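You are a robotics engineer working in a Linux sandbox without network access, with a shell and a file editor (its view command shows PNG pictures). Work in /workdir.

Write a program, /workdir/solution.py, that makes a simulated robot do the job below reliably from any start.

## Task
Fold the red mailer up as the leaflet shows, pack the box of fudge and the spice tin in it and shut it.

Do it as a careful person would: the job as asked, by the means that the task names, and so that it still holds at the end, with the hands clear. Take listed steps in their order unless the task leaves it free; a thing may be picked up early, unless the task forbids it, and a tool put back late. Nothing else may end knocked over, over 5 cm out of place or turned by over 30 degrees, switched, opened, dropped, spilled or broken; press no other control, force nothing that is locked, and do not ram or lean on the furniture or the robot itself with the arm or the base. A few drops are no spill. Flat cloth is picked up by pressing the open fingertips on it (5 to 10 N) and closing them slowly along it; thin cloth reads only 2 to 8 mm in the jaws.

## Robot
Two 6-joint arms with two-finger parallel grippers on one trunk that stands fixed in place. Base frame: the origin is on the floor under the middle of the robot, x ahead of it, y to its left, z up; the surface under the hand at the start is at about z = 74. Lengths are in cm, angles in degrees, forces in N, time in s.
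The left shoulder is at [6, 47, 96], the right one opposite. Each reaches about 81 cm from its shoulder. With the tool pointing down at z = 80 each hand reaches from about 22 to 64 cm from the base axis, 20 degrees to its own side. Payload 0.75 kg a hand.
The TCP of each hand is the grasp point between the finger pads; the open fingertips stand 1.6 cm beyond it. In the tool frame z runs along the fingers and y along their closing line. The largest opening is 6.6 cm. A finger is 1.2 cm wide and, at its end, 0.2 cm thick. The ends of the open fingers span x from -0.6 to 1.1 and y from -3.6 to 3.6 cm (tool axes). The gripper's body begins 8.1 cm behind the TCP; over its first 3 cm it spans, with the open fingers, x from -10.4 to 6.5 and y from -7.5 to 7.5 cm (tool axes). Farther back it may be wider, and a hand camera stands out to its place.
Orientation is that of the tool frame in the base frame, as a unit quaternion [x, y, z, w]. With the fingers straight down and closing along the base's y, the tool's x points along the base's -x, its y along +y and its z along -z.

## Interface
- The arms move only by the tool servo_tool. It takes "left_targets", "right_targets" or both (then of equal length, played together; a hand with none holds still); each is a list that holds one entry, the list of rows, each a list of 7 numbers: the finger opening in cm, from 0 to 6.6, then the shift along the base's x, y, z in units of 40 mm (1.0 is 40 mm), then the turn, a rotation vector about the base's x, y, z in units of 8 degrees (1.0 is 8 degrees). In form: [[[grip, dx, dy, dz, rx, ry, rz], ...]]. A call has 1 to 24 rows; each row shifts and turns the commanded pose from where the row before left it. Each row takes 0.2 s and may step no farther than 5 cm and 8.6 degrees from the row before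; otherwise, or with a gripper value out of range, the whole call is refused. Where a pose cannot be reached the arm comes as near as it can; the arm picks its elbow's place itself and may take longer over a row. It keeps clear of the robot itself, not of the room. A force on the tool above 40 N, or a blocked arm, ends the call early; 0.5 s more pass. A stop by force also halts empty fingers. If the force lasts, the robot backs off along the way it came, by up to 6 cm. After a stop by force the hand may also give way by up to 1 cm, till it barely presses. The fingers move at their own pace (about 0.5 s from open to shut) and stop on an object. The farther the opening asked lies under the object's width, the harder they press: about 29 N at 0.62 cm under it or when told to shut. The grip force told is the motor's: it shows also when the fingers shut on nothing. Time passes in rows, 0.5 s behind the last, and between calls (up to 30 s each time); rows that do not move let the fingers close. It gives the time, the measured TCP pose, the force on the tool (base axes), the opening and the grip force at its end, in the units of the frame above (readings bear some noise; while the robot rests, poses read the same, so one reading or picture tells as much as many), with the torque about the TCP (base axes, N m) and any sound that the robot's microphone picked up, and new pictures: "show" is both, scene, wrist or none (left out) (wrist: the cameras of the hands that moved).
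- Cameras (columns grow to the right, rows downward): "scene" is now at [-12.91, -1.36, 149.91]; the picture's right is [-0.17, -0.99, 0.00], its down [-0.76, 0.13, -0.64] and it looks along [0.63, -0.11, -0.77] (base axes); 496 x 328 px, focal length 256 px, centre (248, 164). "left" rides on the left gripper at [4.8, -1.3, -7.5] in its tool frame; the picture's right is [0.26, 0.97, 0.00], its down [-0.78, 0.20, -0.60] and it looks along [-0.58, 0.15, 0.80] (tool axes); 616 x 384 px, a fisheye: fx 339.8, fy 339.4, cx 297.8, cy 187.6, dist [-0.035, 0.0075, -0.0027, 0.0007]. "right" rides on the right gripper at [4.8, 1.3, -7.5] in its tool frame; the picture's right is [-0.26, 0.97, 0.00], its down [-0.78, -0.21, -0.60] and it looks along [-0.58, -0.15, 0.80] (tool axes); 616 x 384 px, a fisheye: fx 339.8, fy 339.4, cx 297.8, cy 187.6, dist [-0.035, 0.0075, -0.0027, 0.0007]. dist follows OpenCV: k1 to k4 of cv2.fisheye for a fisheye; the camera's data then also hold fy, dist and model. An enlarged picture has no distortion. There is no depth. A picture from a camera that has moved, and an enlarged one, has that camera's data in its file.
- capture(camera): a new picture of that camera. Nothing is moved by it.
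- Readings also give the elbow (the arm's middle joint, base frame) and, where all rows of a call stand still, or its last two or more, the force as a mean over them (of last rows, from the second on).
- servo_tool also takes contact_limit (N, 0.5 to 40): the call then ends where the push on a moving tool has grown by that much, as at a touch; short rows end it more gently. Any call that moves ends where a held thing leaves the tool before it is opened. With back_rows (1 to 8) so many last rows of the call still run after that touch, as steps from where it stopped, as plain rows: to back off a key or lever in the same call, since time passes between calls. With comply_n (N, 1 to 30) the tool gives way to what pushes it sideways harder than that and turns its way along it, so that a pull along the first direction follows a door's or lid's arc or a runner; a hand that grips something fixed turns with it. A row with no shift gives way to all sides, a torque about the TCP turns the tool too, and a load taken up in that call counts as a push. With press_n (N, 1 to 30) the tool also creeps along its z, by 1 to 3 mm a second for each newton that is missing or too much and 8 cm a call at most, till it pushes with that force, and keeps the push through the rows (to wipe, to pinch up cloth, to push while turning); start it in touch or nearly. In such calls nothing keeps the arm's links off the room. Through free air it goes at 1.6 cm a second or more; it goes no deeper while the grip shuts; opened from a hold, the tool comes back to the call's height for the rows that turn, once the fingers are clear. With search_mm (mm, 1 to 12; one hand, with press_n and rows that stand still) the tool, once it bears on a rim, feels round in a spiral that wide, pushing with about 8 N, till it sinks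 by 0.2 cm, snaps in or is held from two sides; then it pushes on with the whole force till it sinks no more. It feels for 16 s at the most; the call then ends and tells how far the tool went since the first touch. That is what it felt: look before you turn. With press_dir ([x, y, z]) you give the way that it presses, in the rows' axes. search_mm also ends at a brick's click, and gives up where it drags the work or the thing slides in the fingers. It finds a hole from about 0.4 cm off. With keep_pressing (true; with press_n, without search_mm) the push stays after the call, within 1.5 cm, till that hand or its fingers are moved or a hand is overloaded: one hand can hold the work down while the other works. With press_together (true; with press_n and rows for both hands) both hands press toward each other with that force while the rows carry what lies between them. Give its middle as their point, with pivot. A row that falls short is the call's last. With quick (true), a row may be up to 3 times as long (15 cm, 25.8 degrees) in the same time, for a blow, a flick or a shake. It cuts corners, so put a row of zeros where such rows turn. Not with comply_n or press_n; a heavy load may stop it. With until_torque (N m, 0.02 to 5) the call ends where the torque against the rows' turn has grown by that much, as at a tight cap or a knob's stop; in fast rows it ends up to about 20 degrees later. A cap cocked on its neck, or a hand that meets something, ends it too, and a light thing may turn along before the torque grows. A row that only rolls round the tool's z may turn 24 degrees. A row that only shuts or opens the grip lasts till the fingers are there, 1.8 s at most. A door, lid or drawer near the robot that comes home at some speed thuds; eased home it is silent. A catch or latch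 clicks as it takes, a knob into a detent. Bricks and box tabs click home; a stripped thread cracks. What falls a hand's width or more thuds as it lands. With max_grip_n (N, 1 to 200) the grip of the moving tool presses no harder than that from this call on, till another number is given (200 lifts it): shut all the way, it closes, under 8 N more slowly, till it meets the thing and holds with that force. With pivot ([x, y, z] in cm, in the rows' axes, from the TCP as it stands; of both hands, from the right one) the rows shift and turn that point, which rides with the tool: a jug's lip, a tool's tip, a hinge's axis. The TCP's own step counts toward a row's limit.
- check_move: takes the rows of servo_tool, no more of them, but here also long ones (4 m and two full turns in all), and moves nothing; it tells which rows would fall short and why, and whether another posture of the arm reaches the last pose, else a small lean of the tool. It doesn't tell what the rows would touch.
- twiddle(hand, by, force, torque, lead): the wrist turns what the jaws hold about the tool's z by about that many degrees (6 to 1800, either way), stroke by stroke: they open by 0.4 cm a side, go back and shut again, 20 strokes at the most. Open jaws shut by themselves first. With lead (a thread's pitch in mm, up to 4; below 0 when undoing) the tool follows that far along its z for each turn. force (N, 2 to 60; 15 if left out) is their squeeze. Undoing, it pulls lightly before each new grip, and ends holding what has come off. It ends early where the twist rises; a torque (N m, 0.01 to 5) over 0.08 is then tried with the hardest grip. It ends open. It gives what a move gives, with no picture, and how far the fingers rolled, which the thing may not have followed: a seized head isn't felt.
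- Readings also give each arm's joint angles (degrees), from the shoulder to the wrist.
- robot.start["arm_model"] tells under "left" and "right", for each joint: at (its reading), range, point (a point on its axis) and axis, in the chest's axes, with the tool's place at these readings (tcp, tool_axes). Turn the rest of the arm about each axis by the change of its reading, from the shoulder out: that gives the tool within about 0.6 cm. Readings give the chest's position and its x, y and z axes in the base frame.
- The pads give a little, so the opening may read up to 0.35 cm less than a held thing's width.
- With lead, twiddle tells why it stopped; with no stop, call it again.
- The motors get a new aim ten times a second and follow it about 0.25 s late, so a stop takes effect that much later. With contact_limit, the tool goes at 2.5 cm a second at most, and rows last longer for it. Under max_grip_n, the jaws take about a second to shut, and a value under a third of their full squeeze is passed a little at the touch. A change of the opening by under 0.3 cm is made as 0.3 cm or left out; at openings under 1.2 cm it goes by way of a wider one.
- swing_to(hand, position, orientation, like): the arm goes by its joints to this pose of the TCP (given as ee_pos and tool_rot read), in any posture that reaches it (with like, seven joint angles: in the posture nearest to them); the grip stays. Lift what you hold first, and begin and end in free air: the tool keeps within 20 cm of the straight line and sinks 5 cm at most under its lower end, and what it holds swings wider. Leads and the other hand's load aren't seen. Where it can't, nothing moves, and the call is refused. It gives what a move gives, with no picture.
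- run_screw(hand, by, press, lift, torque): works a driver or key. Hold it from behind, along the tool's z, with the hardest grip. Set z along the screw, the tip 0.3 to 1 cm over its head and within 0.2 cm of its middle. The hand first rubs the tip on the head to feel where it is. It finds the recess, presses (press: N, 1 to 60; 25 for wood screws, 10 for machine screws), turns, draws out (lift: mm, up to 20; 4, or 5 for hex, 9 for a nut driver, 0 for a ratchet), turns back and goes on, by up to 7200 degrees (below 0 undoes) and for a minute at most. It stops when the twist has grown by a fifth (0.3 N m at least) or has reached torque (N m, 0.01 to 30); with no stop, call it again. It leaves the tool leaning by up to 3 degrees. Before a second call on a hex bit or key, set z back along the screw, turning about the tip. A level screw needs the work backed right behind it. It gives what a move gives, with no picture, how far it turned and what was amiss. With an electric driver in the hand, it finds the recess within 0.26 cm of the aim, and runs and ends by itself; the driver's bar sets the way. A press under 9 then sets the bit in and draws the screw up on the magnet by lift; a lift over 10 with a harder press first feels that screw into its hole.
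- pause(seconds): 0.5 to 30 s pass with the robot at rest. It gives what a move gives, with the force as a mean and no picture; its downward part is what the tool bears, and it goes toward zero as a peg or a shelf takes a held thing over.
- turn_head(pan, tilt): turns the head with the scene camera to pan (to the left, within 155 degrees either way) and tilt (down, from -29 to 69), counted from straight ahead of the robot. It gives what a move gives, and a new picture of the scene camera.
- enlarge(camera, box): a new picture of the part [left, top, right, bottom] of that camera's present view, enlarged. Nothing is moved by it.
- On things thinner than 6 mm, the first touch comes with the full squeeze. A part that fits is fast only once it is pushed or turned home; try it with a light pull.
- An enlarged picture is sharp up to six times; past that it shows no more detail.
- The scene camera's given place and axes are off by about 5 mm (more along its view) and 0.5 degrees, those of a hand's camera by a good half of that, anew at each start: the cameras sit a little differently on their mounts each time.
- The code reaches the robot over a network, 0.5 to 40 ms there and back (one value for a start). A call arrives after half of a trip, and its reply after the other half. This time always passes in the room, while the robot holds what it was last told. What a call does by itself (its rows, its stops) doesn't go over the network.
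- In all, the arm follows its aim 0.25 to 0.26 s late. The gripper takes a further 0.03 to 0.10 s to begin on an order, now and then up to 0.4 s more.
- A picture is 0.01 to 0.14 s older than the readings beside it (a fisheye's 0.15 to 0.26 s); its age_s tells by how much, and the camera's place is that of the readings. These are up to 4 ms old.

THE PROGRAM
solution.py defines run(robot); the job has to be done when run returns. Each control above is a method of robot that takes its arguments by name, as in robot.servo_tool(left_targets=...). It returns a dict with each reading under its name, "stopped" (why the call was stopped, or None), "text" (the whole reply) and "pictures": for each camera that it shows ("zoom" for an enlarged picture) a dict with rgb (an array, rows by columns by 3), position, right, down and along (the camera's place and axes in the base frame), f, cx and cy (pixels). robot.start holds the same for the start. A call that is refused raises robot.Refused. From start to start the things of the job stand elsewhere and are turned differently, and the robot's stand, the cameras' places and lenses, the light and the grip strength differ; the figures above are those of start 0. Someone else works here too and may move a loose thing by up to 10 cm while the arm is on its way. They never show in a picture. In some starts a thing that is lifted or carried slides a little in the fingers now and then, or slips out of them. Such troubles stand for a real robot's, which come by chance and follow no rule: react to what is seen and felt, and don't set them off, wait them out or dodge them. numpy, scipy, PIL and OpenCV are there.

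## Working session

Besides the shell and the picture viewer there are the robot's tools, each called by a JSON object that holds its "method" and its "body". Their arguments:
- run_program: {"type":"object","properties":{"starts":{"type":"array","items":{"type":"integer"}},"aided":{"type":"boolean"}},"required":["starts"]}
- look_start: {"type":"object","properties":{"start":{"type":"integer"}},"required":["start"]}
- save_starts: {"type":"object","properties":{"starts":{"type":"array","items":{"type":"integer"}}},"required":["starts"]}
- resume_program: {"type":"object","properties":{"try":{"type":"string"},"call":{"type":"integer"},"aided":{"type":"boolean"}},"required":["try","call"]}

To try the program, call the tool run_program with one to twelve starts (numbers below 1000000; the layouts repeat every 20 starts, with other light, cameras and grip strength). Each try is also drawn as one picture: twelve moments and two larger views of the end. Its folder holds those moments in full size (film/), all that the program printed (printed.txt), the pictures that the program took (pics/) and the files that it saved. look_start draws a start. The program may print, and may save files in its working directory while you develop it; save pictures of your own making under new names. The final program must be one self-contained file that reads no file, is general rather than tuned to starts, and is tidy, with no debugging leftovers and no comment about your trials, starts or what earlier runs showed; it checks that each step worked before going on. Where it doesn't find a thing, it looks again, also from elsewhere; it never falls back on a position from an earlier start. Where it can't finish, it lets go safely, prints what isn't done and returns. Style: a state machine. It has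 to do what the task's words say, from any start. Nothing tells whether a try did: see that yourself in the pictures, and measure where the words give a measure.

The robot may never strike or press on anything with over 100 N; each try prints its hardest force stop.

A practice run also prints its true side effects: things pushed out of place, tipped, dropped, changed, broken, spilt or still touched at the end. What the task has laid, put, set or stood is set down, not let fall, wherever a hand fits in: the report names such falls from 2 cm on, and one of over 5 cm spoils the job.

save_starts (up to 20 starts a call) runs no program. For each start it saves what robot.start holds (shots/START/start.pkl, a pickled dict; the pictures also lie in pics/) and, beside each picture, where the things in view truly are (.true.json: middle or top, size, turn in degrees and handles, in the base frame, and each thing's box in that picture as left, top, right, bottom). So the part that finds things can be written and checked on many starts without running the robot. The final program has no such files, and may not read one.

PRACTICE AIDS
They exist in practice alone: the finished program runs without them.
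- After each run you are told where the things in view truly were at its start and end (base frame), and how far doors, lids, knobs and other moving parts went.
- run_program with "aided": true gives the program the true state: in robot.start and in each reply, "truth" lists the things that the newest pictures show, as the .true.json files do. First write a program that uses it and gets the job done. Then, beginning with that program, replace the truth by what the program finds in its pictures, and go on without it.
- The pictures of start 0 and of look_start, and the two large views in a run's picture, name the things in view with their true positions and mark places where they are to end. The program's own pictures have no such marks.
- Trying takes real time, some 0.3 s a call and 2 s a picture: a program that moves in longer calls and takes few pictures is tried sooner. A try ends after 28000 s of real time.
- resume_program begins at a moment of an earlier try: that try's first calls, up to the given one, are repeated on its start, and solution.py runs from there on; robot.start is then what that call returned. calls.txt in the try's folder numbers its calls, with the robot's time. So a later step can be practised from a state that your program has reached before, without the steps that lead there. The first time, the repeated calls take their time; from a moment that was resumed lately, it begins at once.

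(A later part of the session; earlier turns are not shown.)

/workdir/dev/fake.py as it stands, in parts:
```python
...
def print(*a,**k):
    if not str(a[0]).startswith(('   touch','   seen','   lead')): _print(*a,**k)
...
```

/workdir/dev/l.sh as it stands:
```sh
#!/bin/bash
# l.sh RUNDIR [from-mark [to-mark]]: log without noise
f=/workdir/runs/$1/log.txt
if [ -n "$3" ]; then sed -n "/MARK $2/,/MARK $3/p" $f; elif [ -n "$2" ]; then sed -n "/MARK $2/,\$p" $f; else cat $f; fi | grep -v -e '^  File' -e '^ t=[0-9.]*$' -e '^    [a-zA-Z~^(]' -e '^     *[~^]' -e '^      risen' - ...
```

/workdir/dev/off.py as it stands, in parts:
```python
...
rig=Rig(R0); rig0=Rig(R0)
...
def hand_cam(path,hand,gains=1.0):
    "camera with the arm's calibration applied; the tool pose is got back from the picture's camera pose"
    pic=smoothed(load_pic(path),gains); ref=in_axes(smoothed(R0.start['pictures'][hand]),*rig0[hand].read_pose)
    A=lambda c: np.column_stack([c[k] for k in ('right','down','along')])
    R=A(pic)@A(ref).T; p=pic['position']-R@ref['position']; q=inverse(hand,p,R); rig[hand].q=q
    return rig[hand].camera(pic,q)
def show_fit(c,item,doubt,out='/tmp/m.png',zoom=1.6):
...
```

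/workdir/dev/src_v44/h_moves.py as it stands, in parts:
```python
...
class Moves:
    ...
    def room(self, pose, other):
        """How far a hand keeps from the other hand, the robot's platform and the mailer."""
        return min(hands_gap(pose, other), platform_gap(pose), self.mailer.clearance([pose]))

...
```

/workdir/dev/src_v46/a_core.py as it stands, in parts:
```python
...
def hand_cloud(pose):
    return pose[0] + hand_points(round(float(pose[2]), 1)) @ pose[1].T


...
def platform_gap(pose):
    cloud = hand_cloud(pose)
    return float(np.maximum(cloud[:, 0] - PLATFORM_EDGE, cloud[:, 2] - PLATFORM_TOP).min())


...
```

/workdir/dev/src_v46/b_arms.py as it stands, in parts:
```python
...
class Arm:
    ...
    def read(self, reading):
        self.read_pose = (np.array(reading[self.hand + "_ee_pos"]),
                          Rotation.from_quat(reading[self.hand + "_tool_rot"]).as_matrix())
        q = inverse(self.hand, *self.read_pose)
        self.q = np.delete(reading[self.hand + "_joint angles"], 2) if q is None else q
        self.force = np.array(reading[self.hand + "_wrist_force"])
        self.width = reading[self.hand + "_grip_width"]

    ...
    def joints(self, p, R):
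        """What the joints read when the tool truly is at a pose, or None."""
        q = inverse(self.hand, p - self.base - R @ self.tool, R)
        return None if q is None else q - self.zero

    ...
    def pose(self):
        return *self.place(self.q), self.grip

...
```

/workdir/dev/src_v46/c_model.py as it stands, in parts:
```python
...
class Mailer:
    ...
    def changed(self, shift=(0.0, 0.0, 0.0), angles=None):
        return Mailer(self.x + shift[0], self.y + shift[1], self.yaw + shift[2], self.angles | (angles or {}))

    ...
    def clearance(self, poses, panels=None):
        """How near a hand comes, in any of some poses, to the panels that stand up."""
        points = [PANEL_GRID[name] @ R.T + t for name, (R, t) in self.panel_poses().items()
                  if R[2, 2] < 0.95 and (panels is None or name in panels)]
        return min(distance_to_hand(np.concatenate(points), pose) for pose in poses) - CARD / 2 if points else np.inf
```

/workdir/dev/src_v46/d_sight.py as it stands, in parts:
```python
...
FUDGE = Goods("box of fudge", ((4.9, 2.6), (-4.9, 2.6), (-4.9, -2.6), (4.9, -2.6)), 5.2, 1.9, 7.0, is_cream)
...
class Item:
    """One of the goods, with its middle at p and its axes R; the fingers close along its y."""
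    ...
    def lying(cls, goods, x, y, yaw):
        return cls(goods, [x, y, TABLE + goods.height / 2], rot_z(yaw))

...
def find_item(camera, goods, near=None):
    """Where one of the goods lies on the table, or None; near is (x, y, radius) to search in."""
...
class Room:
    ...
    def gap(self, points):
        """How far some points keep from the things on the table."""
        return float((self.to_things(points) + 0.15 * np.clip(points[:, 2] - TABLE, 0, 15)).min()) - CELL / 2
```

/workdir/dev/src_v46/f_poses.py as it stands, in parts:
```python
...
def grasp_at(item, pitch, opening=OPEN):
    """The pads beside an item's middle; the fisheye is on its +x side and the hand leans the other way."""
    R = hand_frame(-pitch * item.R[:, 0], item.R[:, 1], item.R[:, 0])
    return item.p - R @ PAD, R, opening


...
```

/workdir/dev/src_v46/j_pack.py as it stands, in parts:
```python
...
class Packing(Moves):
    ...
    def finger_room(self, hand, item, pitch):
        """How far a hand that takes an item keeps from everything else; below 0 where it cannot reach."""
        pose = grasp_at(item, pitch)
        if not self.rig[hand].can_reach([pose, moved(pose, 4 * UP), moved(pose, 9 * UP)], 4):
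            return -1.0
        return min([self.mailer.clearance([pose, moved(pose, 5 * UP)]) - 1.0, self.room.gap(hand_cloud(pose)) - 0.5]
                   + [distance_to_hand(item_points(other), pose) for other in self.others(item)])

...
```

{"method": "run_program", "body": {"starts": [21,28,25,23,36,31], "aided": true}}

```text
start 21: the program ran to its end; ended at 107 s after 60 calls; force stops 0; side effects: none; picture: runs/046_start21/film.png
truly, at the start (base frame, cm): red mailer middle [23.4, 22.7, 74.1], turned -88.0 degrees; box of fudge middle [49.4, -10.3, 74.9], turned 63.0 degrees; red mailer inside top [23.8, 22.7, 74.3], turned -88.0 degrees; spice tin middle [46.8, 4.1, 74.9], turned -146.0 degrees; red mailer left lid wing middle [40.2, 33.3, 74.1], turned to 0.0 degrees (shut 90.0, open 0.0); red mailer left back ear middle [31.6, 33.8, 74.1], turned to 0.0 degrees (shut 90.0, open 0.0); red mailer left inner wall middle [22.8, 41.9, 74.1], turned to 0.0 degrees (shut 90.0, open 0.0); red mailer left wall top middle [22.9, 38.4, 74.1], turned to 0.0 degrees (shut 90.0, open 0.0); red mailer left outer wall middle [23.0, 34.8, 74.1], turned to -0.0 degrees (shut 90.0, open 0.0); red mailer lid middle [40.5, 23.2, 74.1], turned to -0.0 degrees (shut 90.0, open 0.0); red mailer back wall middle [32.0, 22.9, 74.1], turned to -0.0 degrees (shut 90.0, open 0.0); red mailer tuck flap middle [48.6, 23.4, 74.1], turned to -0.0 degrees (shut 90.0, open 0.0); red mailer right inner wall middle [23.9, 3.5, 74.1], turned to 0.0 degrees (shut 90.0, open 0.0); red mailer right wall top middle [23.8, 7.0, 74.1], turned to 0.0 degrees (shut 90.0, open 0.0); red mailer left front ear middle [14.6, 33.4, 74.1], turned to -0.0 degrees (shut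 90.0, open 0.0); red mailer right outer wall middle [23.7, 10.6, 74.1], turned to -0.0 degrees (shut 90.0, open 0.0)
truly, at the end (base frame, cm): red mailer middle [23.4, 22.7, 74.1], turned -88.0 degrees; box of fudge middle [49.4, -10.3, 74.9], turned 63.0 degrees; red mailer inside top [23.8, 22.7, 74.3], turned -88.0 degrees; spice tin middle [46.0, 41.7, 74.9], turned -94.0 degrees; red mailer left back ear middle [31.6, 33.8, 74.1], turned to 0.0 degrees (shut 90.0, open 0.0); red mailer left outer wall middle [23.0, 34.8, 74.1], turned to -0.0 degrees (shut 90.0, open 0.0); red mailer left lid wing middle [40.2, 33.3, 74.1], turned to 0.0 degrees (shut 90.0, open 0.0); red mailer back wall middle [32.0, 22.9, 74.1], turned to -0.0 degrees (shut 90.0, open 0.0); red mailer left wall top middle [22.9, 38.4, 74.1], turned to 0.0 degrees (shut 90.0, open 0.0); red mailer left inner wall middle [22.8, 41.9, 74.1], turned to 0.0 degrees (shut 90.0, open 0.0); red mailer lid middle [40.5, 23.2, 74.1], turned to -0.0 degrees (shut 90.0, open 0.0); red mailer front wall middle [14.7, 22.5, 74.1], turned to 0.0 degrees (shut 90.0, open 0.0); red mailer tuck flap middle [48.6, 23.4, 74.1], turned to -0.0 degrees (shut 90.0, open 0.0); red mailer right back ear middle [32.2, 12.1, 74.1], turned to 0.0 degrees (shut 90.0, open 0.0); red mailer right lid wing middle [40.8, 13.1, 74.1], turned to 0.0 degrees (shut 90.0, open 0.0); red mailer right outer wall middle [23.7, 10.6, 74.1], turned to -0.0 degrees (shut 90.0, open 0.0)
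truly, parts that move: red mailer left lid wing turns from 90 (shut) to 0 (open) degrees: 0 at the start, 0 to 0 on the way, 0 at the end; red mailer left back ear turns from 90 (shut) to 0 (open) degrees: 0 at the start, 0 to 0 on the way, 0 at the end; red mailer left inner wall turns from 90 (shut) to 0 (open) degrees: 0 at the start, 0 to 0 on the way, 0 at the end; red mailer left wall top turns from 90 (shut) to 0 (open) degrees: 0 at the start, 0 to 0 on the way, 0 at the end; red mailer left outer wall turns from 90 (shut) to 0 (open) degrees: -0 at the start, -0 to -0 on the way, -0 at the end; red mailer lid turns from 90 (shut) to 0 (open) degrees: -0 at the start, -0 to -0 on the way, -0 at the end; red mailer back wall turns from 90 (shut) to 0 (open) degrees: -0 at the start, -0 to -0 on the way, -0 at the end; red mailer tuck flap turns from 90 (shut) to 0 (open) degrees: -0 at the start, -0 to -0 on the way, -0 at the end

start 28: the program ran to its end; ended at 894 s after 534 calls; force stops 0; side effects: none; picture: runs/046_start28/film.png
truly, at the start (base frame, cm): red mailer middle [28.2, -2.3, 74.1], turned -119.0 degrees; box of fudge middle [24.6, -32.7, 74.9], turned 44.0 degrees; red mailer inside top [28.5, -2.5, 74.3], turned -119.0 degrees; spice tin middle [42.5, -28.7, 74.9], turned 133.0 degrees; red mailer left back ear middle [40.9, 3.2, 74.1], turned to 0.0 degrees (shut 90.0, open 0.0); leaflet middle [60.0, -36.0, 87.3], turned -135.0 degrees; red mailer back wall middle [35.8, -6.4, 74.1], turned to -0.0 degrees (shut 90.0, open 0.0); red mailer left outer wall middle [34.0, 8.4, 74.1], turned to -0.0 degrees (shut 90.0, open 0.0); red mailer left wall top middle [35.7, 11.5, 74.1], turned to 0.0 degrees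 (shut 90.0, open 0.0); red mailer left lid wing middle [48.1, -1.6, 74.1], turned to 0.0 degrees (shut 90.0, open 0.0); red mailer lid middle [43.2, -10.5, 74.1], turned to -0.0 degrees (shut 90.0, open 0.0); red mailer left inner wall middle [37.4, 14.6, 74.1], turned to 0.0 degrees (shut 90.0, open 0.0); red mailer left front ear middle [25.9, 11.4, 74.1], turned to -0.0 degrees (shut 90.0, open 0.0); red mailer right lid wing middle [38.4, -19.3, 74.1], turned to 0.0 degrees (shut 90.0, open 0.0); red mailer front wall middle [20.6, 1.9, 74.1], turned to 0.0 degrees (shut 90.0, open 0.0); red mailer right back ear middle [30.4, -15.9, 74.1], turned to 0.0 degrees (shut 90.0, open 0.0)
truly, at the end (base frame, cm): red mailer middle [42.6, 2.0, 74.1], turned -90.0 degrees; box of fudge middle [24.6, -32.7, 74.9], turned 44.0 degrees; red mailer inside top [43.0, 2.0, 74.3], turned -90.0 degrees; spice tin middle [42.3, -33.1, 74.9], turned -160.0 degrees; red mailer right lid wing middle [48.2, -8.1, 85.9], turned to 0.2 degrees (shut 90.0, open 0.0); red mailer right wall top middle [42.6, -6.5, 80.7], turned to 80.7 degrees (shut 90.0, open 0.0); red mailer right front ear middle [39.5, -6.5, 77.3], turned to 89.5 degrees (shut 90.0, open 0.0); red mailer right outer wall middle [42.6, -6.9, 77.4], turned to 89.6 degrees (shut 90.0, open 0.0); red mailer right inner wall middle [42.6, -6.1, 77.6], turned to 98.6 degrees (shut 90.0, open 0.0); red mailer right back ear middle [45.7, -6.5, 77.3], turned to 89.5 degrees (shut 90.0, open 0.0); red mailer left lid wing middle [48.2, 12.1, 85.9], turned to 0.1 degrees (shut 90.0, open 0.0); red mailer left wall top middle [42.7, 10.5, 80.7], turned to 82.9 degrees (shut 90.0, open 0.0); red mailer tuck flap middle [48.3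, 2.0, 94.0], turned to 0.0 degrees (shut 90.0, open 0.0); red mailer left front ear middle [39.6, 10.5, 77.3], turned to 89.5 degrees (shut 90.0, open 0.0); red mailer front wall middle [37.2, 2.0, 77.4], turned to 89.1 degrees (shut 90.0, open 0.0); red mailer left outer wall middle [42.7, 10.8, 77.4], turned to 89.6 degrees (shut 90.0, open 0.0)
truly, parts that move: red mailer left back ear turns from 90 (shut) to 0 (open) degrees: 0 at the start, 0 to 163.9 on the way, 89.5 at the end; red mailer back wall turns from 90 (shut) to 0 (open) degrees: -0 at the start, -0.2 to 89.6 on the way, 89.2 at the end; red mailer left outer wall turns from 90 (shut) to 0 (open) degrees: -0 at the start, -0.7 to 90.4 on the way, 89.6 at the end; red mailer left wall top turns from 90 (shut) to 0 (open) degrees: 0 at the start, -0.4 to 99.2 on the way, 82.9 at the end; red mailer left lid wing turns from 90 (shut) to 0 (open) degrees: 0 at the start, -0.2 to 0.1 on the way, 0.1 at the end; red mailer lid turns from 90 (shut) to 0 (open) degrees: -0 at the start, -0.1 to 0.2 on the way, 0 at the end; red mailer left inner wall turns from 90 (shut) to 0 (open) degrees: 0 at the start, 0 to 100.5 on the way, 96.4 at the end; red mailer left front ear turns from 90 (shut) to 0 (open) degrees: -0 at the start, -27.9 to 172 on the way, 89.5 at the end

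start 25: the program ran to its end; ended at 657 s after 394 calls; force stops 1, the hardest at 41 N; side effects: none; picture: runs/046_start25/film.png
truly, at the start (base frame, cm): red mailer middle [30.0, 9.6, 74.1], turned -55.0 degrees; box of fudge middle [42.2, -18.6, 74.9], turned -20.0 degrees; red mailer inside top [30.3, 9.9, 74.3], turned -55.0 degrees; spice tin middle [54.0, -5.1, 74.9], turned -6.0 degrees; red mailer back wall middle [37.1, 14.7, 74.1], turned to -0.0 degrees (shut 90.0, open 0.0); red mailer lid middle [44.0, 19.6, 74.1], turned to -0.0 degrees (shut 90.0, open 0.0); red mailer left back ear middle [30.6, 23.4, 74.1], turned to 0.0 degrees (shut 90.0, open 0.0); red mailer left lid wing middle [38.1, 27.8, 74.1], turned to 0.0 degrees (shut 90.0, open 0.0); red mailer right front ear middle [29.3, -4.2, 74.1], turned to -0.0 degrees (shut 90.0, open 0.0); red mailer right back ear middle [43.2, 5.7, 74.1], turned to 0.0 degrees (shut 90.0, open 0.0); red mailer right inner wall middle [41.1, -6.0, 74.1], turned to 0.0 degrees (shut 90.0, open 0.0); red mailer right lid wing middle [49.8, 11.3, 74.1], turned to 0.0 degrees (shut 90.0, open 0.0); red mailer right wall top middle [39.1, -3.2, 74.1], turned to 0.0 degrees (shut 90.0, open 0.0); red mailer tuck flap middle [50.6, 24.3, 74.1], turned to -0.0 degrees (shut 90.0, open 0.0); red mailer right outer wall middle [37.0, -0.2, 74.1], turned to -0.0 degrees (shut 90.0, open 0.0); red mailer left outer wall middle [23.0, 19.5, 74.1], turned to -0.0 degrees (shut 90.0, open 0.0)
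truly, at the end (base frame, cm): red mailer middle [36.7, 6.0, 74.2], turned -81.0 degrees; box of fudge middle [36.6, 38.8, 74.9], turned -165.0 degrees; red mailer inside top [37.1, 6.0, 74.3], turned -81.0 degrees; spice tin middle [54.3, -14.7, 74.9], turned -1.0 degrees; red mailer left inner wall middle [33.5, 24.9, 74.7], turned to 10.6 degrees (shut 90.0, open 0.0); red mailer left wall top middle [34.1, 21.4, 74.2], turned to -0.7 degrees (shut 90.0, open 0.0); red mailer right inner wall middle [39.8, -13.0, 74.2], turned to -0.0 degrees (shut 90.0, open 0.0); red mailer left front ear middle [32.0, 13.8, 77.5], turned to 89.5 degrees (shut 90.0, open 0.0); red mailer left outer wall middle [34.7, 17.9, 74.2], turned to 0.1 degrees (shut 90.0, open 0.0); red mailer left lid wing middle [48.7, 18.2, 82.3], turned to 0.2 degrees (shut 90.0, open 0.0); red mailer left back ear middle [41.2, 15.4, 78.0], turned to 88.8 degrees (shut 90.0, open 0.0); red mailer right wall top middle [39.2, -9.5, 74.2], turned to 0.1 degrees (shut 90.0, open 0.0); red mailer right front ear middle [34.8, -2.9, 77.5], turned to 90.1 degrees (shut 90.0, open 0.0); red mailer right outer wall middle [38.6, -6.0, 74.1], turned to -0.0 degrees (shut 90.0, open 0.0); red mailer right back ear middle [43.9, -1.4, 78.0], turned to 91.7 degrees (shut 90.0, open 0.0); red mailer right lid wing middle [52.0, -1.7, 82.3], turned to 0.5 degrees (shut 90.0, open 0.0)
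truly, parts that move: red mailer back wall turns from 90 (shut) to 0 (open) degrees: -0 at the start, -0 to 91 on the way, 44.1 at the end; red mailer lid turns from 90 (shut) to 0 (open) degrees: -0 at the start, -0 to 0.3 on the way, 0 at the end; red mailer left back ear turns from 90 (shut) to 0 (open) degrees: 0 at the start, 0 to 170 on the way, 88.8 at the end; red mailer left lid wing turns from 90 (shut) to 0 (open) degrees: 0 at the start, 0 to 0.2 on the way, 0.2 at the end; red mailer right front ear turns from 90 (shut) to 0 (open) degrees: -0 at the start, -37.9 to 172 on the way, 90.1 at the end; red mailer right back ear turns from 90 (shut) to 0 (open) degrees: 0 at the start, 0 to 163.1 on the way, 91.7 at the end; red mailer right inner wall turns from 90 (shut) to 0 (open) degrees: 0 at the start, 0 to 0.1 on the way, -0 at the end; red mailer right lid wing turns from 90 (shut) to 0 (open) degrees: 0 at the start, 0 to 0.6 on the way, 0.5 at the end

start 23: the program ran to its end; ended at 1180 s after 666 calls; force stops 0; side effects: gift fudge broken; picture: runs/046_start23/film.png
truly, at the start (base frame, cm): red mailer middle [40.9, 19.2, 74.1], turned -68.0 degrees; box of fudge middle [36.0, -2.6, 74.9], turned 10.0 degrees; red mailer inside top [41.2, 19.4, 74.3], turned -68.0 degrees; spice tin middle [60.9, -5.5, 74.9], turned -155.0 degrees; red mailer left outer wall middle [36.3, 30.4, 74.1], turned to -0.0 degrees (shut 90.0, open 0.0); red mailer left back ear middle [44.6, 32.5, 74.1], turned to 0.0 degrees (shut 90.0, open 0.0); red mailer back wall middle [48.9, 22.5, 74.1], turned to -0.0 degrees (shut 90.0, open 0.0); red mailer left wall top middle [34.9, 33.8, 74.1], turned to 0.0 degrees (shut 90.0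, open 0.0); red mailer left front ear middle [28.9, 26.1, 74.1], turned to -0.0 degrees (shut 90.0, open 0.0); red mailer front wall middle [32.9, 16.0, 74.1], turned to 0.0 degrees (shut 90.0, open 0.0); red mailer left inner wall middle [33.6, 37.0, 74.1], turned to 0.0 degrees (shut 90.0, open 0.0); red mailer left lid wing middle [52.9, 35.1, 74.1], turned to 0.0 degrees (shut 90.0, open 0.0); red mailer lid middle [56.7, 25.7, 74.1], turned to -0.0 degrees (shut 90.0, open 0.0); red mailer right back ear middle [52.9, 12.4, 74.1], turned to 0.0 degrees (shut 90.0, open 0.0); red mailer right outer wall middle [45.4, 8.0, 74.1], turned to -0.0 degrees (shut 90.0, open 0.0); red mailer right front ear middle [37.1, 5.9, 74.1], turned to -0.0 degrees (shut 90.0, open 0.0)
truly, at the end (base frame, cm): red mailer middle [36.0, 13.6, 74.1], turned -90.0 degrees; red mailer left wall top middle [36.0, 22.2, 80.7], turned to 80.7 degrees (shut 90.0, open 0.0); red mailer left outer wall middle [36.0, 22.5, 77.4], turned to 89.6 degrees (shut 90.0, open 0.0); red mailer left inner wall middle [36.0, 21.8, 77.6], turned to 98.6 degrees (shut 90.0, open 0.0); red mailer lid middle [36.0, 13.6, 80.4], turned to 91.5 degrees (shut 90.0, open 0.0); red mailer front wall middle [30.6, 13.6, 77.4], turned to 89.3 degrees (shut 90.0, open 0.0); red mailer tuck flap middle [30.9, 13.6, 77.3], turned to 88.1 degrees (shut 90.0, open 0.0); red mailer back wall middle [41.3, 13.6, 77.4], turned to 91.0 degrees (shut 90.0, open 0.0); red mailer right wall top middle [36.0, 5.1, 80.7], turned to 87.9 degrees (shut 90.0, open 0.0); red mailer right lid wing middle [36.2, 6.5, 78.1], turned to 103.3 degrees (shut 90.0, open 0.0); red mailer right inner wall middle [36.0, 5.5, 77.5],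 turned to 91.5 degrees (shut 90.0, open 0.0); red mailer right front ear middle [33.0, 5.1, 77.3], turned to 89.5 degrees (shut 90.0, open 0.0); red mailer right outer wall middle [36.0, 4.8, 77.4], turned to 89.6 degrees (shut 90.0, open 0.0)
truly, parts that move: red mailer left outer wall turns from 90 (shut) to 0 (open) degrees: -0 at the start, -0.8 to 90.4 on the way, 89.6 at the end; red mailer left back ear turns from 90 (shut) to 0 (open) degrees: 0 at the start, 0 to 164.6 on the way, 89.5 at the end; red mailer back wall turns from 90 (shut) to 0 (open) degrees: -0 at the start, -0 to 91.2 on the way, 91 at the end; red mailer left wall top turns from 90 (shut) to 0 (open) degrees: 0 at the start, -0.7 to 92.6 on the way, 80.7 at the end; red mailer left front ear turns from 90 (shut) to 0 (open) degrees: -0 at the start, -20.3 to 172 on the way, 89.5 at the end; red mailer front wall turns from 90 (shut) to 0 (open) degrees: 0 at the start, 0 to 143.7 on the way, 89.3 at the end; red mailer left inner wall turns from 90 (shut) to 0 (open) degrees: 0 at the start, 0 to 110.4 on the way, 98.6 at the end; red mailer left lid wing turns from 90 (shut) to 0 (open) degrees: 0 at the start, 0 to 172 on the way, 91.9 at the end

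start 36: the program ran to its end; ended at 1245 s after 687 calls; force stops 0; side effects: none; picture: runs/046_start36/film.png
truly, at the start (base frame, cm): red mailer middle [30.0, 19.6, 74.1], turned -69.0 degrees; box of fudge middle [51.1, -2.8, 74.9], turned -153.0 degrees; red mailer inside top [30.3, 19.8, 74.3], turned -69.0 degrees; spice tin middle [48.5, -12.3, 74.9], turned -79.0 degrees; red mailer right inner wall middle [36.8, 1.7, 74.1], turned to 0.0 degrees (shut 90.0, open 0.0); red mailer back wall middle [38.1, 22.7, 74.1], turned to -0.0 degrees (shut 90.0, open 0.0); red mailer right wall top middle [35.5, 4.9, 74.1], turned to 0.0 degrees (shut 90.0, open 0.0); red mailer lid middle [46.0, 25.7, 74.1], turned to -0.0 degrees (shut 90.0, open 0.0); red mailer left back ear middle [34.1, 32.8, 74.1], turned to 0.0 degrees (shut 90.0, open 0.0); red mailer right outer wall middle [34.2, 8.3, 74.1], turned to -0.0 degrees (shut 90.0, open 0.0); red mailer right front ear middle [25.9, 6.4, 74.1], turned to -0.0 degrees (shut 90.0, open 0.0); red mailer left lid wing middle [42.4, 35.1, 74.1], turned to 0.0 degrees (shut 90.0, open 0.0); red mailer right back ear middle [41.8, 12.5, 74.1], turned to 0.0 degrees (shut 90.0, open 0.0); red mailer left outer wall middle [25.7, 30.9, 74.1], turned to -0.0 degrees (shut 90.0, open 0.0); red mailer right lid wing middle [49.6, 16.3, 74.1], turned to 0.0 degrees (shut 90.0, open 0.0); red mailer tuck flap middle [53.6, 28.6, 74.1], turned to -0.0 degrees (shut 90.0, open 0.0)
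truly, at the end (base frame, cm): red mailer middle [38.3, 8.4, 74.1], turned -90.0 degrees; red mailer left wall top middle [38.3, 16.9, 80.7], turned to 83.2 degrees (shut 90.0, open 0.0); red mailer left outer wall middle [38.3, 17.2, 77.4], turned to 89.6 degrees (shut 90.0, open 0.0); red mailer left inner wall middle [38.3, 16.5, 77.5], turned to 96.2 degrees (shut 90.0, open 0.0); red mailer right wall top middle [38.3, -0.2, 80.7], turned to 89.6 degrees (shut 90.0, open 0.0); red mailer lid middle [38.4, 8.4, 80.4], turned to 91.5 degrees (shut 90.0, open 0.0); red mailer right outer wall middle [38.3, -0.5, 77.4], turned to 89.6 degrees (shut 90.0, open 0.0); red mailer front wall middle [32.9, 8.4, 77.4], turned to 89.3 degrees (shut 90.0, open 0.0); red mailer tuck flap middle [33.2, 8.4, 77.3], turned to 88.1 degrees (shut 90.0, open 0.0); red mailer right inner wall middle [38.3, 0.2, 77.5], turned to 89.8 degrees (shut 90.0, open 0.0); red mailer right lid wing middle [38.5, 1.2, 78.1], turned to 103.2 degrees (shut 90.0, open 0.0); red mailer back wall middle [43.7, 8.4, 77.4], turned to 91.0 degrees (shut 90.0, open 0.0); leaflet middle [72.9, 17.0, 87.3], turned -90.0 degrees
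truly, parts that move: red mailer right inner wall turns from 90 (shut) to 0 (open) degrees: 0 at the start, 0 to 109.7 on the way, 89.8 at the end; red mailer back wall turns from 90 (shut) to 0 (open) degrees: -0 at the start, -0 to 91.2 on the way, 91 at the end; red mailer right wall top turns from 90 (shut) to 0 (open) degrees: 0 at the start, -0.4 to 99.3 on the way, 89.6 at the end; red mailer lid turns from 90 (shut) to 0 (open) degrees: -0 at the start, -0.3 to 91.5 on the way, 91.5 at the end; red mailer left back ear turns from 90 (shut) to 0 (open) degrees: 0 at the start, 0 to 164.3 on the way, 89.5 at the end; red mailer right outer wall turns from 90 (shut) to 0 (open) degrees: -0 at the start, -0.1 to 90.4 on the way, 89.6 at the end; red mailer right front ear turns from 90 (shut) to 0 (open) degrees: -0 at the start, -26.8 to 172 on the way, 89.5 at the end; red mailer left lid wing turns from 90 (shut) to 0 (open) degrees: 0 at the start, 0 to 172 on the way, 91.9 at the end

start 31: the program ran to its end; ended at 1115 s after 614 calls; force stops 0; side effects: none; picture: runs/046_start31/film.png
truly, at the start (base frame, cm): red mailer middle [42.8, 9.5, 74.1], turned -170.0 degrees; box of fudge middle [45.7, -31.1, 74.9], turned -58.0 degrees; red mailer inside top [42.8, 9.1, 74.3], turned -170.0 degrees; spice tin middle [49.4, -21.6, 74.9], turned 179.0 degrees; red mailer right lid wing middle [35.8, -9.2, 74.1], turned to 0.0 degrees (shut 90.0, open 0.0); red mailer tuck flap middle [47.2, -15.4, 74.1], turned to -0.0 degrees (shut 90.0, open 0.0); red mailer lid middle [45.8, -7.4, 74.1], turned to -0.0 degrees (shut 90.0, open 0.0); red mailer right back ear middle [33.6, -0.8, 74.1], turned to 0.0 degrees (shut 90.0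, open 0.0); red mailer back wall middle [44.3, 1.0, 74.1], turned to -0.0 degrees (shut 90.0, open 0.0); red mailer right outer wall middle [30.9, 7.4, 74.1], turned to -0.0 degrees (shut 90.0, open 0.0); red mailer right front ear middle [30.6, 16.0, 74.1], turned to -0.0 degrees (shut 90.0, open 0.0); red mailer left lid wing middle [55.7, -5.6, 74.1], turned to 0.0 degrees (shut 90.0, open 0.0); red mailer right wall top middle [27.3, 6.7, 74.1], turned to 0.0 degrees (shut 90.0, open 0.0); red mailer front wall middle [41.3, 18.0, 74.1], turned to 0.0 degrees (shut 90.0, open 0.0); red mailer right inner wall middle [23.9, 6.1, 74.1], turned to 0.0 degrees (shut 90.0, open 0.0); red mailer left back ear middle [55.0, 3.0, 74.1], turned to 0.0 degrees (shut 90.0, open 0.0)
truly, at the end (base frame, cm): red mailer right wall top middle [36.8, -8.0, 80.7], turned to 81.1 degrees (shut 90.0, open 0.0); red mailer right front ear middle [33.8, -7.9, 77.3], turned to 89.5 degrees (shut 90.0, open 0.0); red mailer right outer wall middle [36.8, -8.3, 77.4], turned to 89.6 degrees (shut 90.0, open 0.0); red mailer right inner wall middle [36.8, -7.6, 77.6], turned to 98.2 degrees (shut 90.0, open 0.0); red mailer right lid wing middle [37.0, -6.6, 78.1], turned to 103.3 degrees (shut 90.0, open 0.0); red mailer lid middle [37.0, 0.5, 80.4], turned to 91.5 degrees (shut 90.0, open 0.0); red mailer left wall top middle [37.1, 9.1, 80.7], turned to 84.4 degrees (shut 90.0, open 0.0); red mailer front wall middle [31.5, 0.6, 77.4], turned to 89.3 degrees (shut 90.0, open 0.0); red mailer tuck flap middle [31.8, 0.6, 77.3], turned to 88.1 degrees (shut 90.0, open 0.0); red mailer left outer wall middle [37.1, 9.4, 77.4], turned to 89.6 degrees (shut 90.0, open 0.0); red mailer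 left inner wall middle [37.1, 8.7, 77.5], turned to 94.9 degrees (shut 90.0, open 0.0); red mailer left lid wing middle [37.2, 8.2, 78.0], turned to 91.5 degrees (shut 90.0, open 0.0); red mailer back wall middle [42.3, 0.5, 77.4], turned to 91.1 degrees (shut 90.0, open 0.0); leaflet middle [74.2, -21.8, 87.3], turned -135.0 degrees
truly, parts that move: red mailer right lid wing turns from 90 (shut) to 0 (open) degrees: 0 at the start, 0 to 172 on the way, 103.3 at the end; red mailer tuck flap turns from 90 (shut) to 0 (open) degrees: -0 at the start, -0 to 115 on the way, 88.1 at the end; red mailer lid turns from 90 (shut) to 0 (open) degrees: -0 at the start, -1.5 to 91.5 on the way, 91.5 at the end; red mailer right back ear turns from 90 (shut) to 0 (open) degrees: 0 at the start, 0 to 165.3 on the way, 89.5 at the end; red mailer back wall turns from 90 (shut) to 0 (open) degrees: -0 at the start, -0 to 91.2 on the way, 91.1 at the end; red mailer right outer wall turns from 90 (shut) to 0 (open) degrees: -0 at the start, -0.1 to 90.5 on the way, 89.6 at the end; red mailer right front ear turns from 90 (shut) to 0 (open) degrees: -0 at the start, -24.7 to 172 on the way, 89.5 at the end; red mailer left lid wing turns from 90 (shut) to 0 (open) degrees: 0 at the start, -1.4 to 172 on the way, 91.5 at the end
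```

```bash
cd /workdir; for s in 21 28 25 23 36 31; do echo "== $s"; grep -e ^Trouble -e "^   at " -e "^Not done" -e "^END" -e Error runs/046_start$s/log.txt | cut -c1-200; done; W=200 dev/l.sh 046_start21 | tail -n +12 | head -40
```

```text
== 21
Trouble at 'set the goods aside': the box of fudge is not where it was.
   at clear_table > shift > transfer > pick > sight_from
Trouble at 'set the goods aside': the box of fudge is not where it was.
   at clear_table > shift > transfer > pick > sight_from
Not done: set the goods aside, and all that follows.
END t 107.0 calls 60 wall 180
== 28
Trouble at 'set the goods aside': found no free way for the right hand.
   at clear_table > shift > transfer > pick > come_down > travel > route
Trouble at 'pack the fudge and the tin': the box of fudge is out of reach.
   at pack_goods > shift > draw_near
Trouble at 'pack the fudge and the tin': the box of fudge is out of reach.
   at pack_goods > shift > draw_near
Not done: pack the fudge and the tin, and all that follows.
END t 893.6 calls 534 wall 2489
== 25
Trouble at 'fold the back wall and the left wall': stopped in row 2 (left hand): the force on the tool passed its limit at 41 N (the readings are from after the stop); the commanded pose is now the me
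   at left_side > raise_side > get_under > lift_edge > nudge
Trouble at 'fold the back wall and the left wall': the right hand missed the ears.
   at left_side > clamp_ears > check_pinch
Not done: fold the back wall and the left wall, and all that follows.
END t 657.3 calls 394 wall 1692
== 23
Trouble at 'press the lid home': the lid did not stay down.
   at press_home
Trouble at 'press the lid home': the lid did not stay down.
   at press_home
Not done: press the lid home, and all that follows.
END t 1179.8 calls 666 wall 3012
== 36
Trouble at 'set the goods aside': the spice tin is not where it was.
   at clear_table > shift > transfer > pick > sight_from
Trouble at 'press the lid home': the lid did not stay down.
   at press_home
END t 1244.5 calls 687 wall 3114
== 31
END t 1114.7 calls 614 wall 2786
gripped t=51.2 | l (46.08 3.74 0.40) F(-0 -1 0) g5.48 || tin=(46.8, 4.2, 75, -146, 0)
set down t=59.3 | l (45.55 41.18 0.27) F(-2 -0 14) g5.48 || tin=(46, 41.7, 74.9, -94, 0)
transferred t=65.8 | l (45.62 41.16 10.26) F(0 -0 -3) g6.58
   shift box of fudge right 13.0 (49.3 -10.7 74.9) to (40.0 -1.0 75.0) (83.5) for left
Trouble at 'set the goods aside': the box of fudge is not where it was.
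   at clear_table > shift > transfer > pick > sight_from
trouble t=78.9 | l (30.86 31.74 19.66) F(2 -2 0) g6.58 | r (49.24 -10.47 5.70) F(1 0 1) g6.61
   look  23.24 22.38 -88.7 moved 0.02 -0.01 0.0 n=[208]  ERR -0.16 -0.32 -0.7 
#### MARK clear_table t 86.5 call 47 wall 148 cpu 8 (23.2 22.4 -88.7)
   search scene box of fudge ('(49.3 -10.7 74.9)', '(63.0)')
   shift box of fudge right 13.0 (49.3 -10.7 74.9) to (40.0 -1.0 75.0) (83.5) for left
Trouble at 'set the goods aside': the box of fudge is not where it was.
   at clear_table > shift > transfer > pick > sight_from
trouble t=100.5 | l (31.14 31.46 19.35) F(-1 1 -0) g6.58 | r (49.43 -10.56 5.82) F(1 -0 1) g6.61
   look  23.24 22.38 -88.7 moved 0.00 -0.00 -0.0 n=[208]  ERR -0.16 -0.32 -0.7 
Not done: set the goods aside, and all that follows.
END t 107.0 calls 60 wall 180
```

```bash
cd /workdir && ls runs/046_start21/pics/*.png | tail -12; cat dev/mont.py; W=200 dev/l.sh 046_start36 | sed -n 1,45p
```

```text
runs/046_start21/pics/013_zoom.png
runs/046_start21/pics/014_zoom.png
runs/046_start21/pics/015_zoom.png
runs/046_start21/pics/017_scene.png
runs/046_start21/pics/026_left.png
runs/046_start21/pics/028_left.png
runs/046_start21/pics/052_right.png
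runs/046_start21/pics/058_zoom.png
runs/046_start21/pics/062_zoom.png
runs/046_start21/pics/063_zoom.png
runs/046_start21/pics/069_right.png
runs/046_start21/pics/075_zoom.png
import sys,cv2,numpy as np,os
# usage: mont.py out cols scale files...
out=sys.argv[1]; cols=int(sys.argv[2]); sc=float(sys.argv[3]); fs=sys.argv[4:]
ims=[cv2.imread(f) for f in fs]
ims=[cv2.resize(i,None,fx=sc,fy=sc,interpolation=cv2.INTER_CUBIC if sc>1 else cv2.INTER_AREA) for i in ims]
H=max(i.shape[0] for i in ims); W=max(i.shape[1] for i in ims)
rows=(len(ims)+cols-1)//cols
M=np.zeros((rows*H,cols*W,3),np.uint8)
for k,(i,f) in enumerate(zip(ims,fs)):
    cv2.putText(i,os.path.basename(f)[:-4],(3,14),0,0.5,(0,255,255),1)
    M[k//cols*H:k//cols*H+i.shape[0],k%cols*W:k%cols*W+i.shape[1]]=i
cv2.imwrite(out,M)
   calibration {'left': np.int64(5), 'right': np.int64(4), 'scene': np.int64(1)}
   search scene box of fudge ('(51.2 -2.5 74.9)', '(27.3)')
   search scene spice tin ('(48.5 -12.0 75.0)', '(0.0)')
surveyed (29.73 19.78 -68.75) (51.2 -2.5 27.3) (48.5 -12.0 0.0) || dge=(51.1, -2.8, 74.9, -153, 0) || tin=(48.5, -12.3, 74.9, -79, 0) || M=(30, 19.6, 74.1, -69, 0)
   places {'front wall': '(32 6 -45)2.0', 'left front ear': '(34 6 -95)1.3', 'right front ear': '(34 6 -85)1.3', 'back ears': '(33 6 -100)2.0', 'left side': '(36 6 -85)2.0', 'right side': '(36 8 -85)2
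   zero (-0.8 0.1 -0.0 0.9 2.2 3.3)(0.3 0.1 0.1) (-0.1 -0.2 0.1 1.5 -0.6 1.0)(-0.1 0.0 0.0)
#### MARK clear_table t 27.4 call 15 wall 60 cpu 6 (29.7 19.8 -68.8)
   shift box of fudge right 20.0 (51.2 -2.5 74.9) to (40.0 -1.0 75.0) (83.5) for left
   seen (51.06 -2.43 74.95) (27.3) off (-0.04 0.09 -5.37)
   seen (51.05 -2.45 74.95) (27.2) off (-0.17 -0.17 -2.68)
on table t=46.1 | l (31.19 31.61 19.22) F(-1 1 -0) g6.60 | r (51.10 -2.48 0.16) F(-3 -2 14) g6.60
gripped t=50.6 | r (50.88 -2.64 0.17) F(2 4 -0) g5.07 || dge=(51.1, -3, 75, -153, 0)
set down t=66.5 | r (39.94 -1.20 0.47) F(0 -1 6) g5.07 || dge=(40.1, -1.4, 75.3, -96, 4) || M=(30, 19.6, 74.2, -69, 0)
transferred t=71.6 | r (40.02 -1.57 9.14) F(-1 -0 -2) g6.57 || dge=(39.8, -1.4, 75.2, -95, 3) || M=(29.8, 19.8, 74.2, -70, 0)
   shift box of fudge left 13.0 (40.0 -1.0 75.0) to (40.0 45.0 75.0) (26.6) for left
   seen (39.67 -1.12 74.95) (-94.1) off (-0.36 -0.15 -5.38)
   seen (39.67 -1.01 74.95) (-94.1) off (-0.00 0.06 -2.42)
on table t=85.3 | l (39.39 -1.30 0.40) F(-1 1 13) g6.60 | r (31.04 -21.88 19.93) F(1 2 -1) g6.57
gripped t=90.0 | l (39.19 -0.99 0.49) F(1 -2 0) g4.95 || dge=(39.3, -1.2, 75.2, -95, 3)
set down t=103.8 | l (39.88 45.11 0.09) F(2 -0 4) g4.95 | r (31.04 -21.95 20.08) F(1 1 -1) g6.57 || dge=(40.4, 44.9, 75, 26, 1)
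transferred t=108.7 | l (39.70 44.85 9.89) F(0 -0 -3) g6.57 || dge=(40.4, 44.9, 74.9, 26, 0)
   shift spice tin right 13.0 (48.5 -12.0 75.0) to (40.0 -1.0 75.0) (83.5) for left
Trouble at 'set the goods aside': the spice tin is not where it was.
   at clear_table > shift > transfer > pick > sight_from
trouble t=129.2 | l (31.10 31.62 19.92) F(2 0 -1) g6.57 | r (48.64 -11.94 5.81) F(0 -0 1) g6.57 || tin=(52.3, -5.5, 74.9, -75, 0)
   look  29.58 19.98 -69.3 moved -0.15 0.20 -0.5 n=[241]  ERR -0.22 0.18 0.7 
#### MARK clear_table t 144.5 call 69 wall 263 cpu 8 (29.6 20.0 -69.3)
   search scene spice tin ('(52.5 -5.0 75.0)', '(0.0)')
   shift spice tin right 20.0 (52.5 -5.0 75.0) to (40.0 -1.0 75.0) (83.5) for left
   seen (52.25 -5.20 74.95) (60.0) off (-0.17 -0.21 -5.79)
   seen (52.27 -5.19 74.95) (60.0) off (0.07 -0.02 -2.43)
on table t=163.4 | l (31.18 31.53 19.24) F(-1 0 -0) g6.57 | r (52.55 -4.86 0.36) F(-3 -3 16) g6.60
gripped t=168.1 | r (52.16 -5.18 0.38) F(3 3 2) g5.47 || tin=(52.3, -5.6, 75, -75, 0)
set down t=174.8 | r (40.26 -0.68 0.62) F(-0 -3 14) g5.47 || tin=(40.4, -1, 75.3, -52, 2)
transferred t=179.5 | r (39.93 -1.39 8.66) F(-0 -0 -3) g6.60 || tin=(40, -1.4, 75.2, -50, 5) || M=(29.6, 19.8, 74.2, -71, 0)
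   shift spice tin left 13.0 (40.0 -1.0 75.0) to (28.0 49.0 75.0) (65.2) for left
   seen (39.85 -1.22 74.95) (-81.5) off (-0.12 -0.19 -5.47)
   seen (39.87 -1.28 74.95) (-81.5) off (0.03 -0.05 -2.40)
on table t=193.5 | l (39.91 -1.49 -0.02) F(1 1 15) g6.57 | r (31.03 -21.81 19.87) F(2 2 -1) g6.60
gripped t=197.8 | l (39.63 -1.36 -0.01) F(2 -5 1) g5.50 || tin=(39.7, -1.5, 75.2, -49, 5)
set down t=211.3 | l (27.77 49.06 0.08) F(1 0 1) g5.50 | r (31.00 -21.90 19.98) F(1 0 -1) g6.60 || tin=(28.1, 48.8, 75.4, 98, 4) || M=(29.5, 20.5, 74.2, -71, 0)
transferred t=216.1 | l (27.47 49.01 10.11) F(-0 1 -2) g6.57 || tin=(28, 48.7, 74.9, 98, 0)
   look  29.21 20.64 -70.8 moved -0.37 0.66 -1.5 n=[238]  ERR -0.29 0.14 0.2 
#### MARK front_wall t 224.8 call 114 wall 408 cpu 11 (29.2 20.6 -70.8)
   look  29.20 20.64 -70.8 moved -0.02 0.00 0.0 n=[203]  ERR -0.30 0.14 0.2 
```

```bash
cd /workdir && python3 dev/mont.py /tmp/m.png 2 1.0 runs/046_start21/pics/052_right.png runs/046_start21/pics/063_zoom.png
```

```text
(no output)
```

View /tmp/m.png

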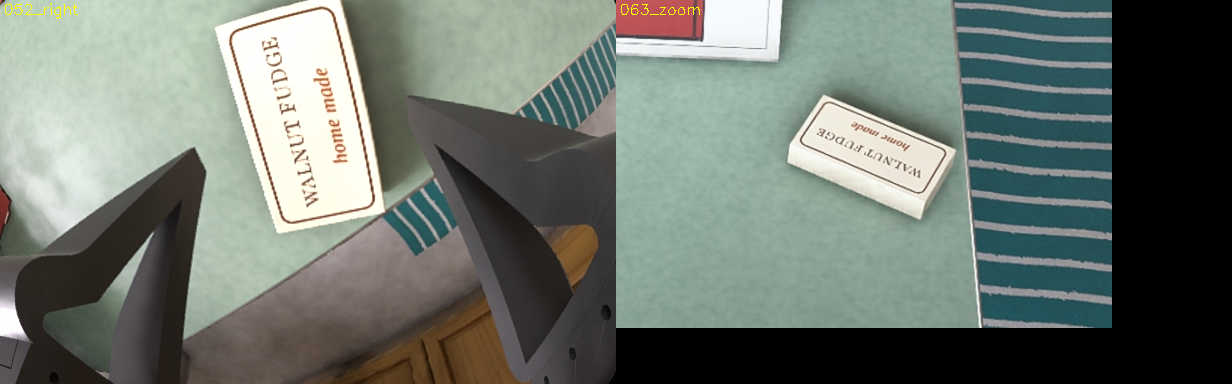

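```bash
cd /workdir && cat >> dev/off.py <<'EOF'
def load_state(n,t=None):
    "the Job as pickled at a mark"
    global rig
    class U(pickle.Unpickler):
        def persistent_load(s,pid): return None if pid=='ROBOT' else globals()[pid]
    fs=sorted(glob.glob(f'/workdir/dev/state/{n}_*.pkl'),key=lambda f: abs(float(f.split('_')[-1][:-4])-(t or 0)))
    J=U(open(fs[0],'rb')).load()[0]; rig=J.rig; return J
EOF
cat > /tmp/t3.py <<'EOF'
exec(open('/workdir/dev/off.py').read())
J=load_state(21,86.5); print(J.eyes.gains)
c=hand_cam('/workdir/runs/046_start21/pics/052_right','right',J.eyes.gains['right'])
for p in [(300,110),(150,100),(400,50),(385,150),(240,150)]: print(p,c['rgb'][p[1],p[0]],c['image'][p[1],p[0]])
it=find_item(c,FUDGE,(49.3,-10.7,6)); print(it and (it.p,it.yaw))
show_fit(c,it or Item.lying(FUDGE,49.3,-10.7,63),[0.8,0.8,0.6,0,0,8],zoom=1.3)
EOF
python3 /tmp/t3.py
```

```text
{'scene': array([1.08, 1.09, 1.06]), 'left': array([1.21, 1.25, 1.25]), 'right': array([0.82, 0.89, 0.9 ])}
(300, 110) [255 255 243] [209.86 226.44 218.78]
(150, 100) [189 206 189] [155.74 183.42 170.57]
(400, 50) [108 115  97] [ 89.17 102.79  87.86]
(385, 150) [76 78 62] [62.76 69.89 56.33]
(240, 150) [164 181 163] [134.93 161.2  146.79]
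None
36 of 98; 33 of 98; 32 of 98; 32 of 98; 32 of 98; (array([ 48.94, -10.5 ,  74.86]), np.float64(62.92489553509082))
```

```bash
cd /workdir && grep -e MARK -e places -e search -e shift -e surveyed runs/046_start28/log.txt | cut -c1-330; cat > /tmp/t3.py <<'EOF'
exec(open('/workdir/dev/off.py').read())
J=load_state(28,870)
for it in J.items.values():
  print(it.goods.name,it.p,it.yaw)
  for turn in (0,180):
    t=it.changed(np.array([0,0,0,0,0,turn])); pose=grasp_at(t,13)
    print(turn,rig['right'].joints(*pose[:2]),platform_gap(pose),J.room.gap(hand_cloud(pose)),J.mailer.clearance([pose]),J.finger_room('right',t,13))
v=np.zeros(J.room.past_edge.values.shape+(3,),np.uint8); v[J.room.past_edge.values<0]=(100,160,100); v[J.room.to_things.values<=0]=(255,0,255)
cv2.imwrite('/tmp/a.png',cv2.resize(v[::-1,::-1],None,fx=2,fy=2,interpolation=0))
EOF
python3 /tmp/t3.py; python3 dev/mont.py /tmp/m.png 2 1.0 /tmp/a.png runs/046_start28/pics/*_scene.png
```

```text
   search scene box of fudge ('(43.7 -45.9 75.0)', '(137.5)')
   search scene spice tin ('(42.0 -29.0 75.0)', '(0.0)')
surveyed (27.57 -2.44 -118.34) (43.7 -45.9 137.5) (42.0 -29.0 0.0) || dge=(24.6, -32.7, 74.9, 44.0, 0) || tin=(42.5, -28.7, 74.9, 133.0, 0) || M=(28.2, -2.3, 74.1, -119.0, 0)
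   places {'front wall': '(33 6 -45)2.0', 'left front ear': '(35 6 -95)2.0', 'right front ear': '(35 6 -85)2.0', 'back ears': '(34 6 -95)2.0', 'left side': '(42 0 -70)0.7', 'right side': '(42 0 -90)2.0', 'pack left': '(39 2 -90)2.0', 'pack right': '(36 0 -90)2.0', 'lid': '(35 0 -95)2.0'}
#### MARK clear_table t 26.4 call 15 wall 58 cpu 5 (27.6 -2.4 -118.3)
   shift spice tin right 13.0 (42.0 -29.0 75.0) to (42.0 -33.0 75.0) (-38.7) for right
   at clear_table > shift > transfer > pick > come_down > travel > route
#### MARK clear_table t 39.7 call 21 wall 78 cpu 6 (27.6 -2.5 -118.3)
   search scene spice tin ('(42.0 -29.0 75.0)', '(0.0)')
   shift spice tin right 13.0 (42.0 -29.0 75.0) to (42.0 -33.0 75.0) (-38.7) for right
#### MARK front_wall t 86.3 call 47 wall 155 cpu 8 (27.6 -2.5 -118.3)
#### MARK front_ears t 319.8 call 187 wall 756 cpu 12 (34.1 7.3 -45.9)
#### MARK back_ears t 378.0 call 223 wall 913 cpu 13 (34.4 6.2 -94.3)
#### MARK left_side t 502.8 call 318 wall 1263 cpu 15 (34.6 6.1 -94.2)
#### MARK right_side t 694.3 call 431 wall 1931 cpu 18 (41.5 -0.7 -67.7)
#### MARK pack_goods t 886.2 call 527 wall 2478 cpu 20 (41.8 2.0 -90.1)
   at pack_goods > shift > draw_near
#### MARK pack_goods t 890.4 call 531 wall 2484 cpu 20 (41.9 2.0 -90.1)
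   at pack_goods > shift > draw_near
box of fudge [ 43.75 -45.86  74.95] 137.53774016641384
0 [ -1.9   33.41 105.68   8.71  48.87  31.98] 21.63157002786091 -2.1925891568558207 28.849792958395764 -2.6925891568558207
180 [   8.21   25.51  122.47  -25.37   22.87 -109.89] 13.925813814169224 -1.037334951032865 25.559598527277174 -1.537334951032865
spice tin [ 42.   -33.    74.95] -38.74949449286676
0 [ 28.67  27.71 117.75 -25.11  28.87 -94.28] 11.653941318837866 2.665327891861909 13.346274496518088 2.165327891861909
180 [ 16.43  33.36 105.79  12.04  46.77  44.11] 20.017957420791603 -3.2910407264561004 15.703367600230752 -3.7910407264561004
```

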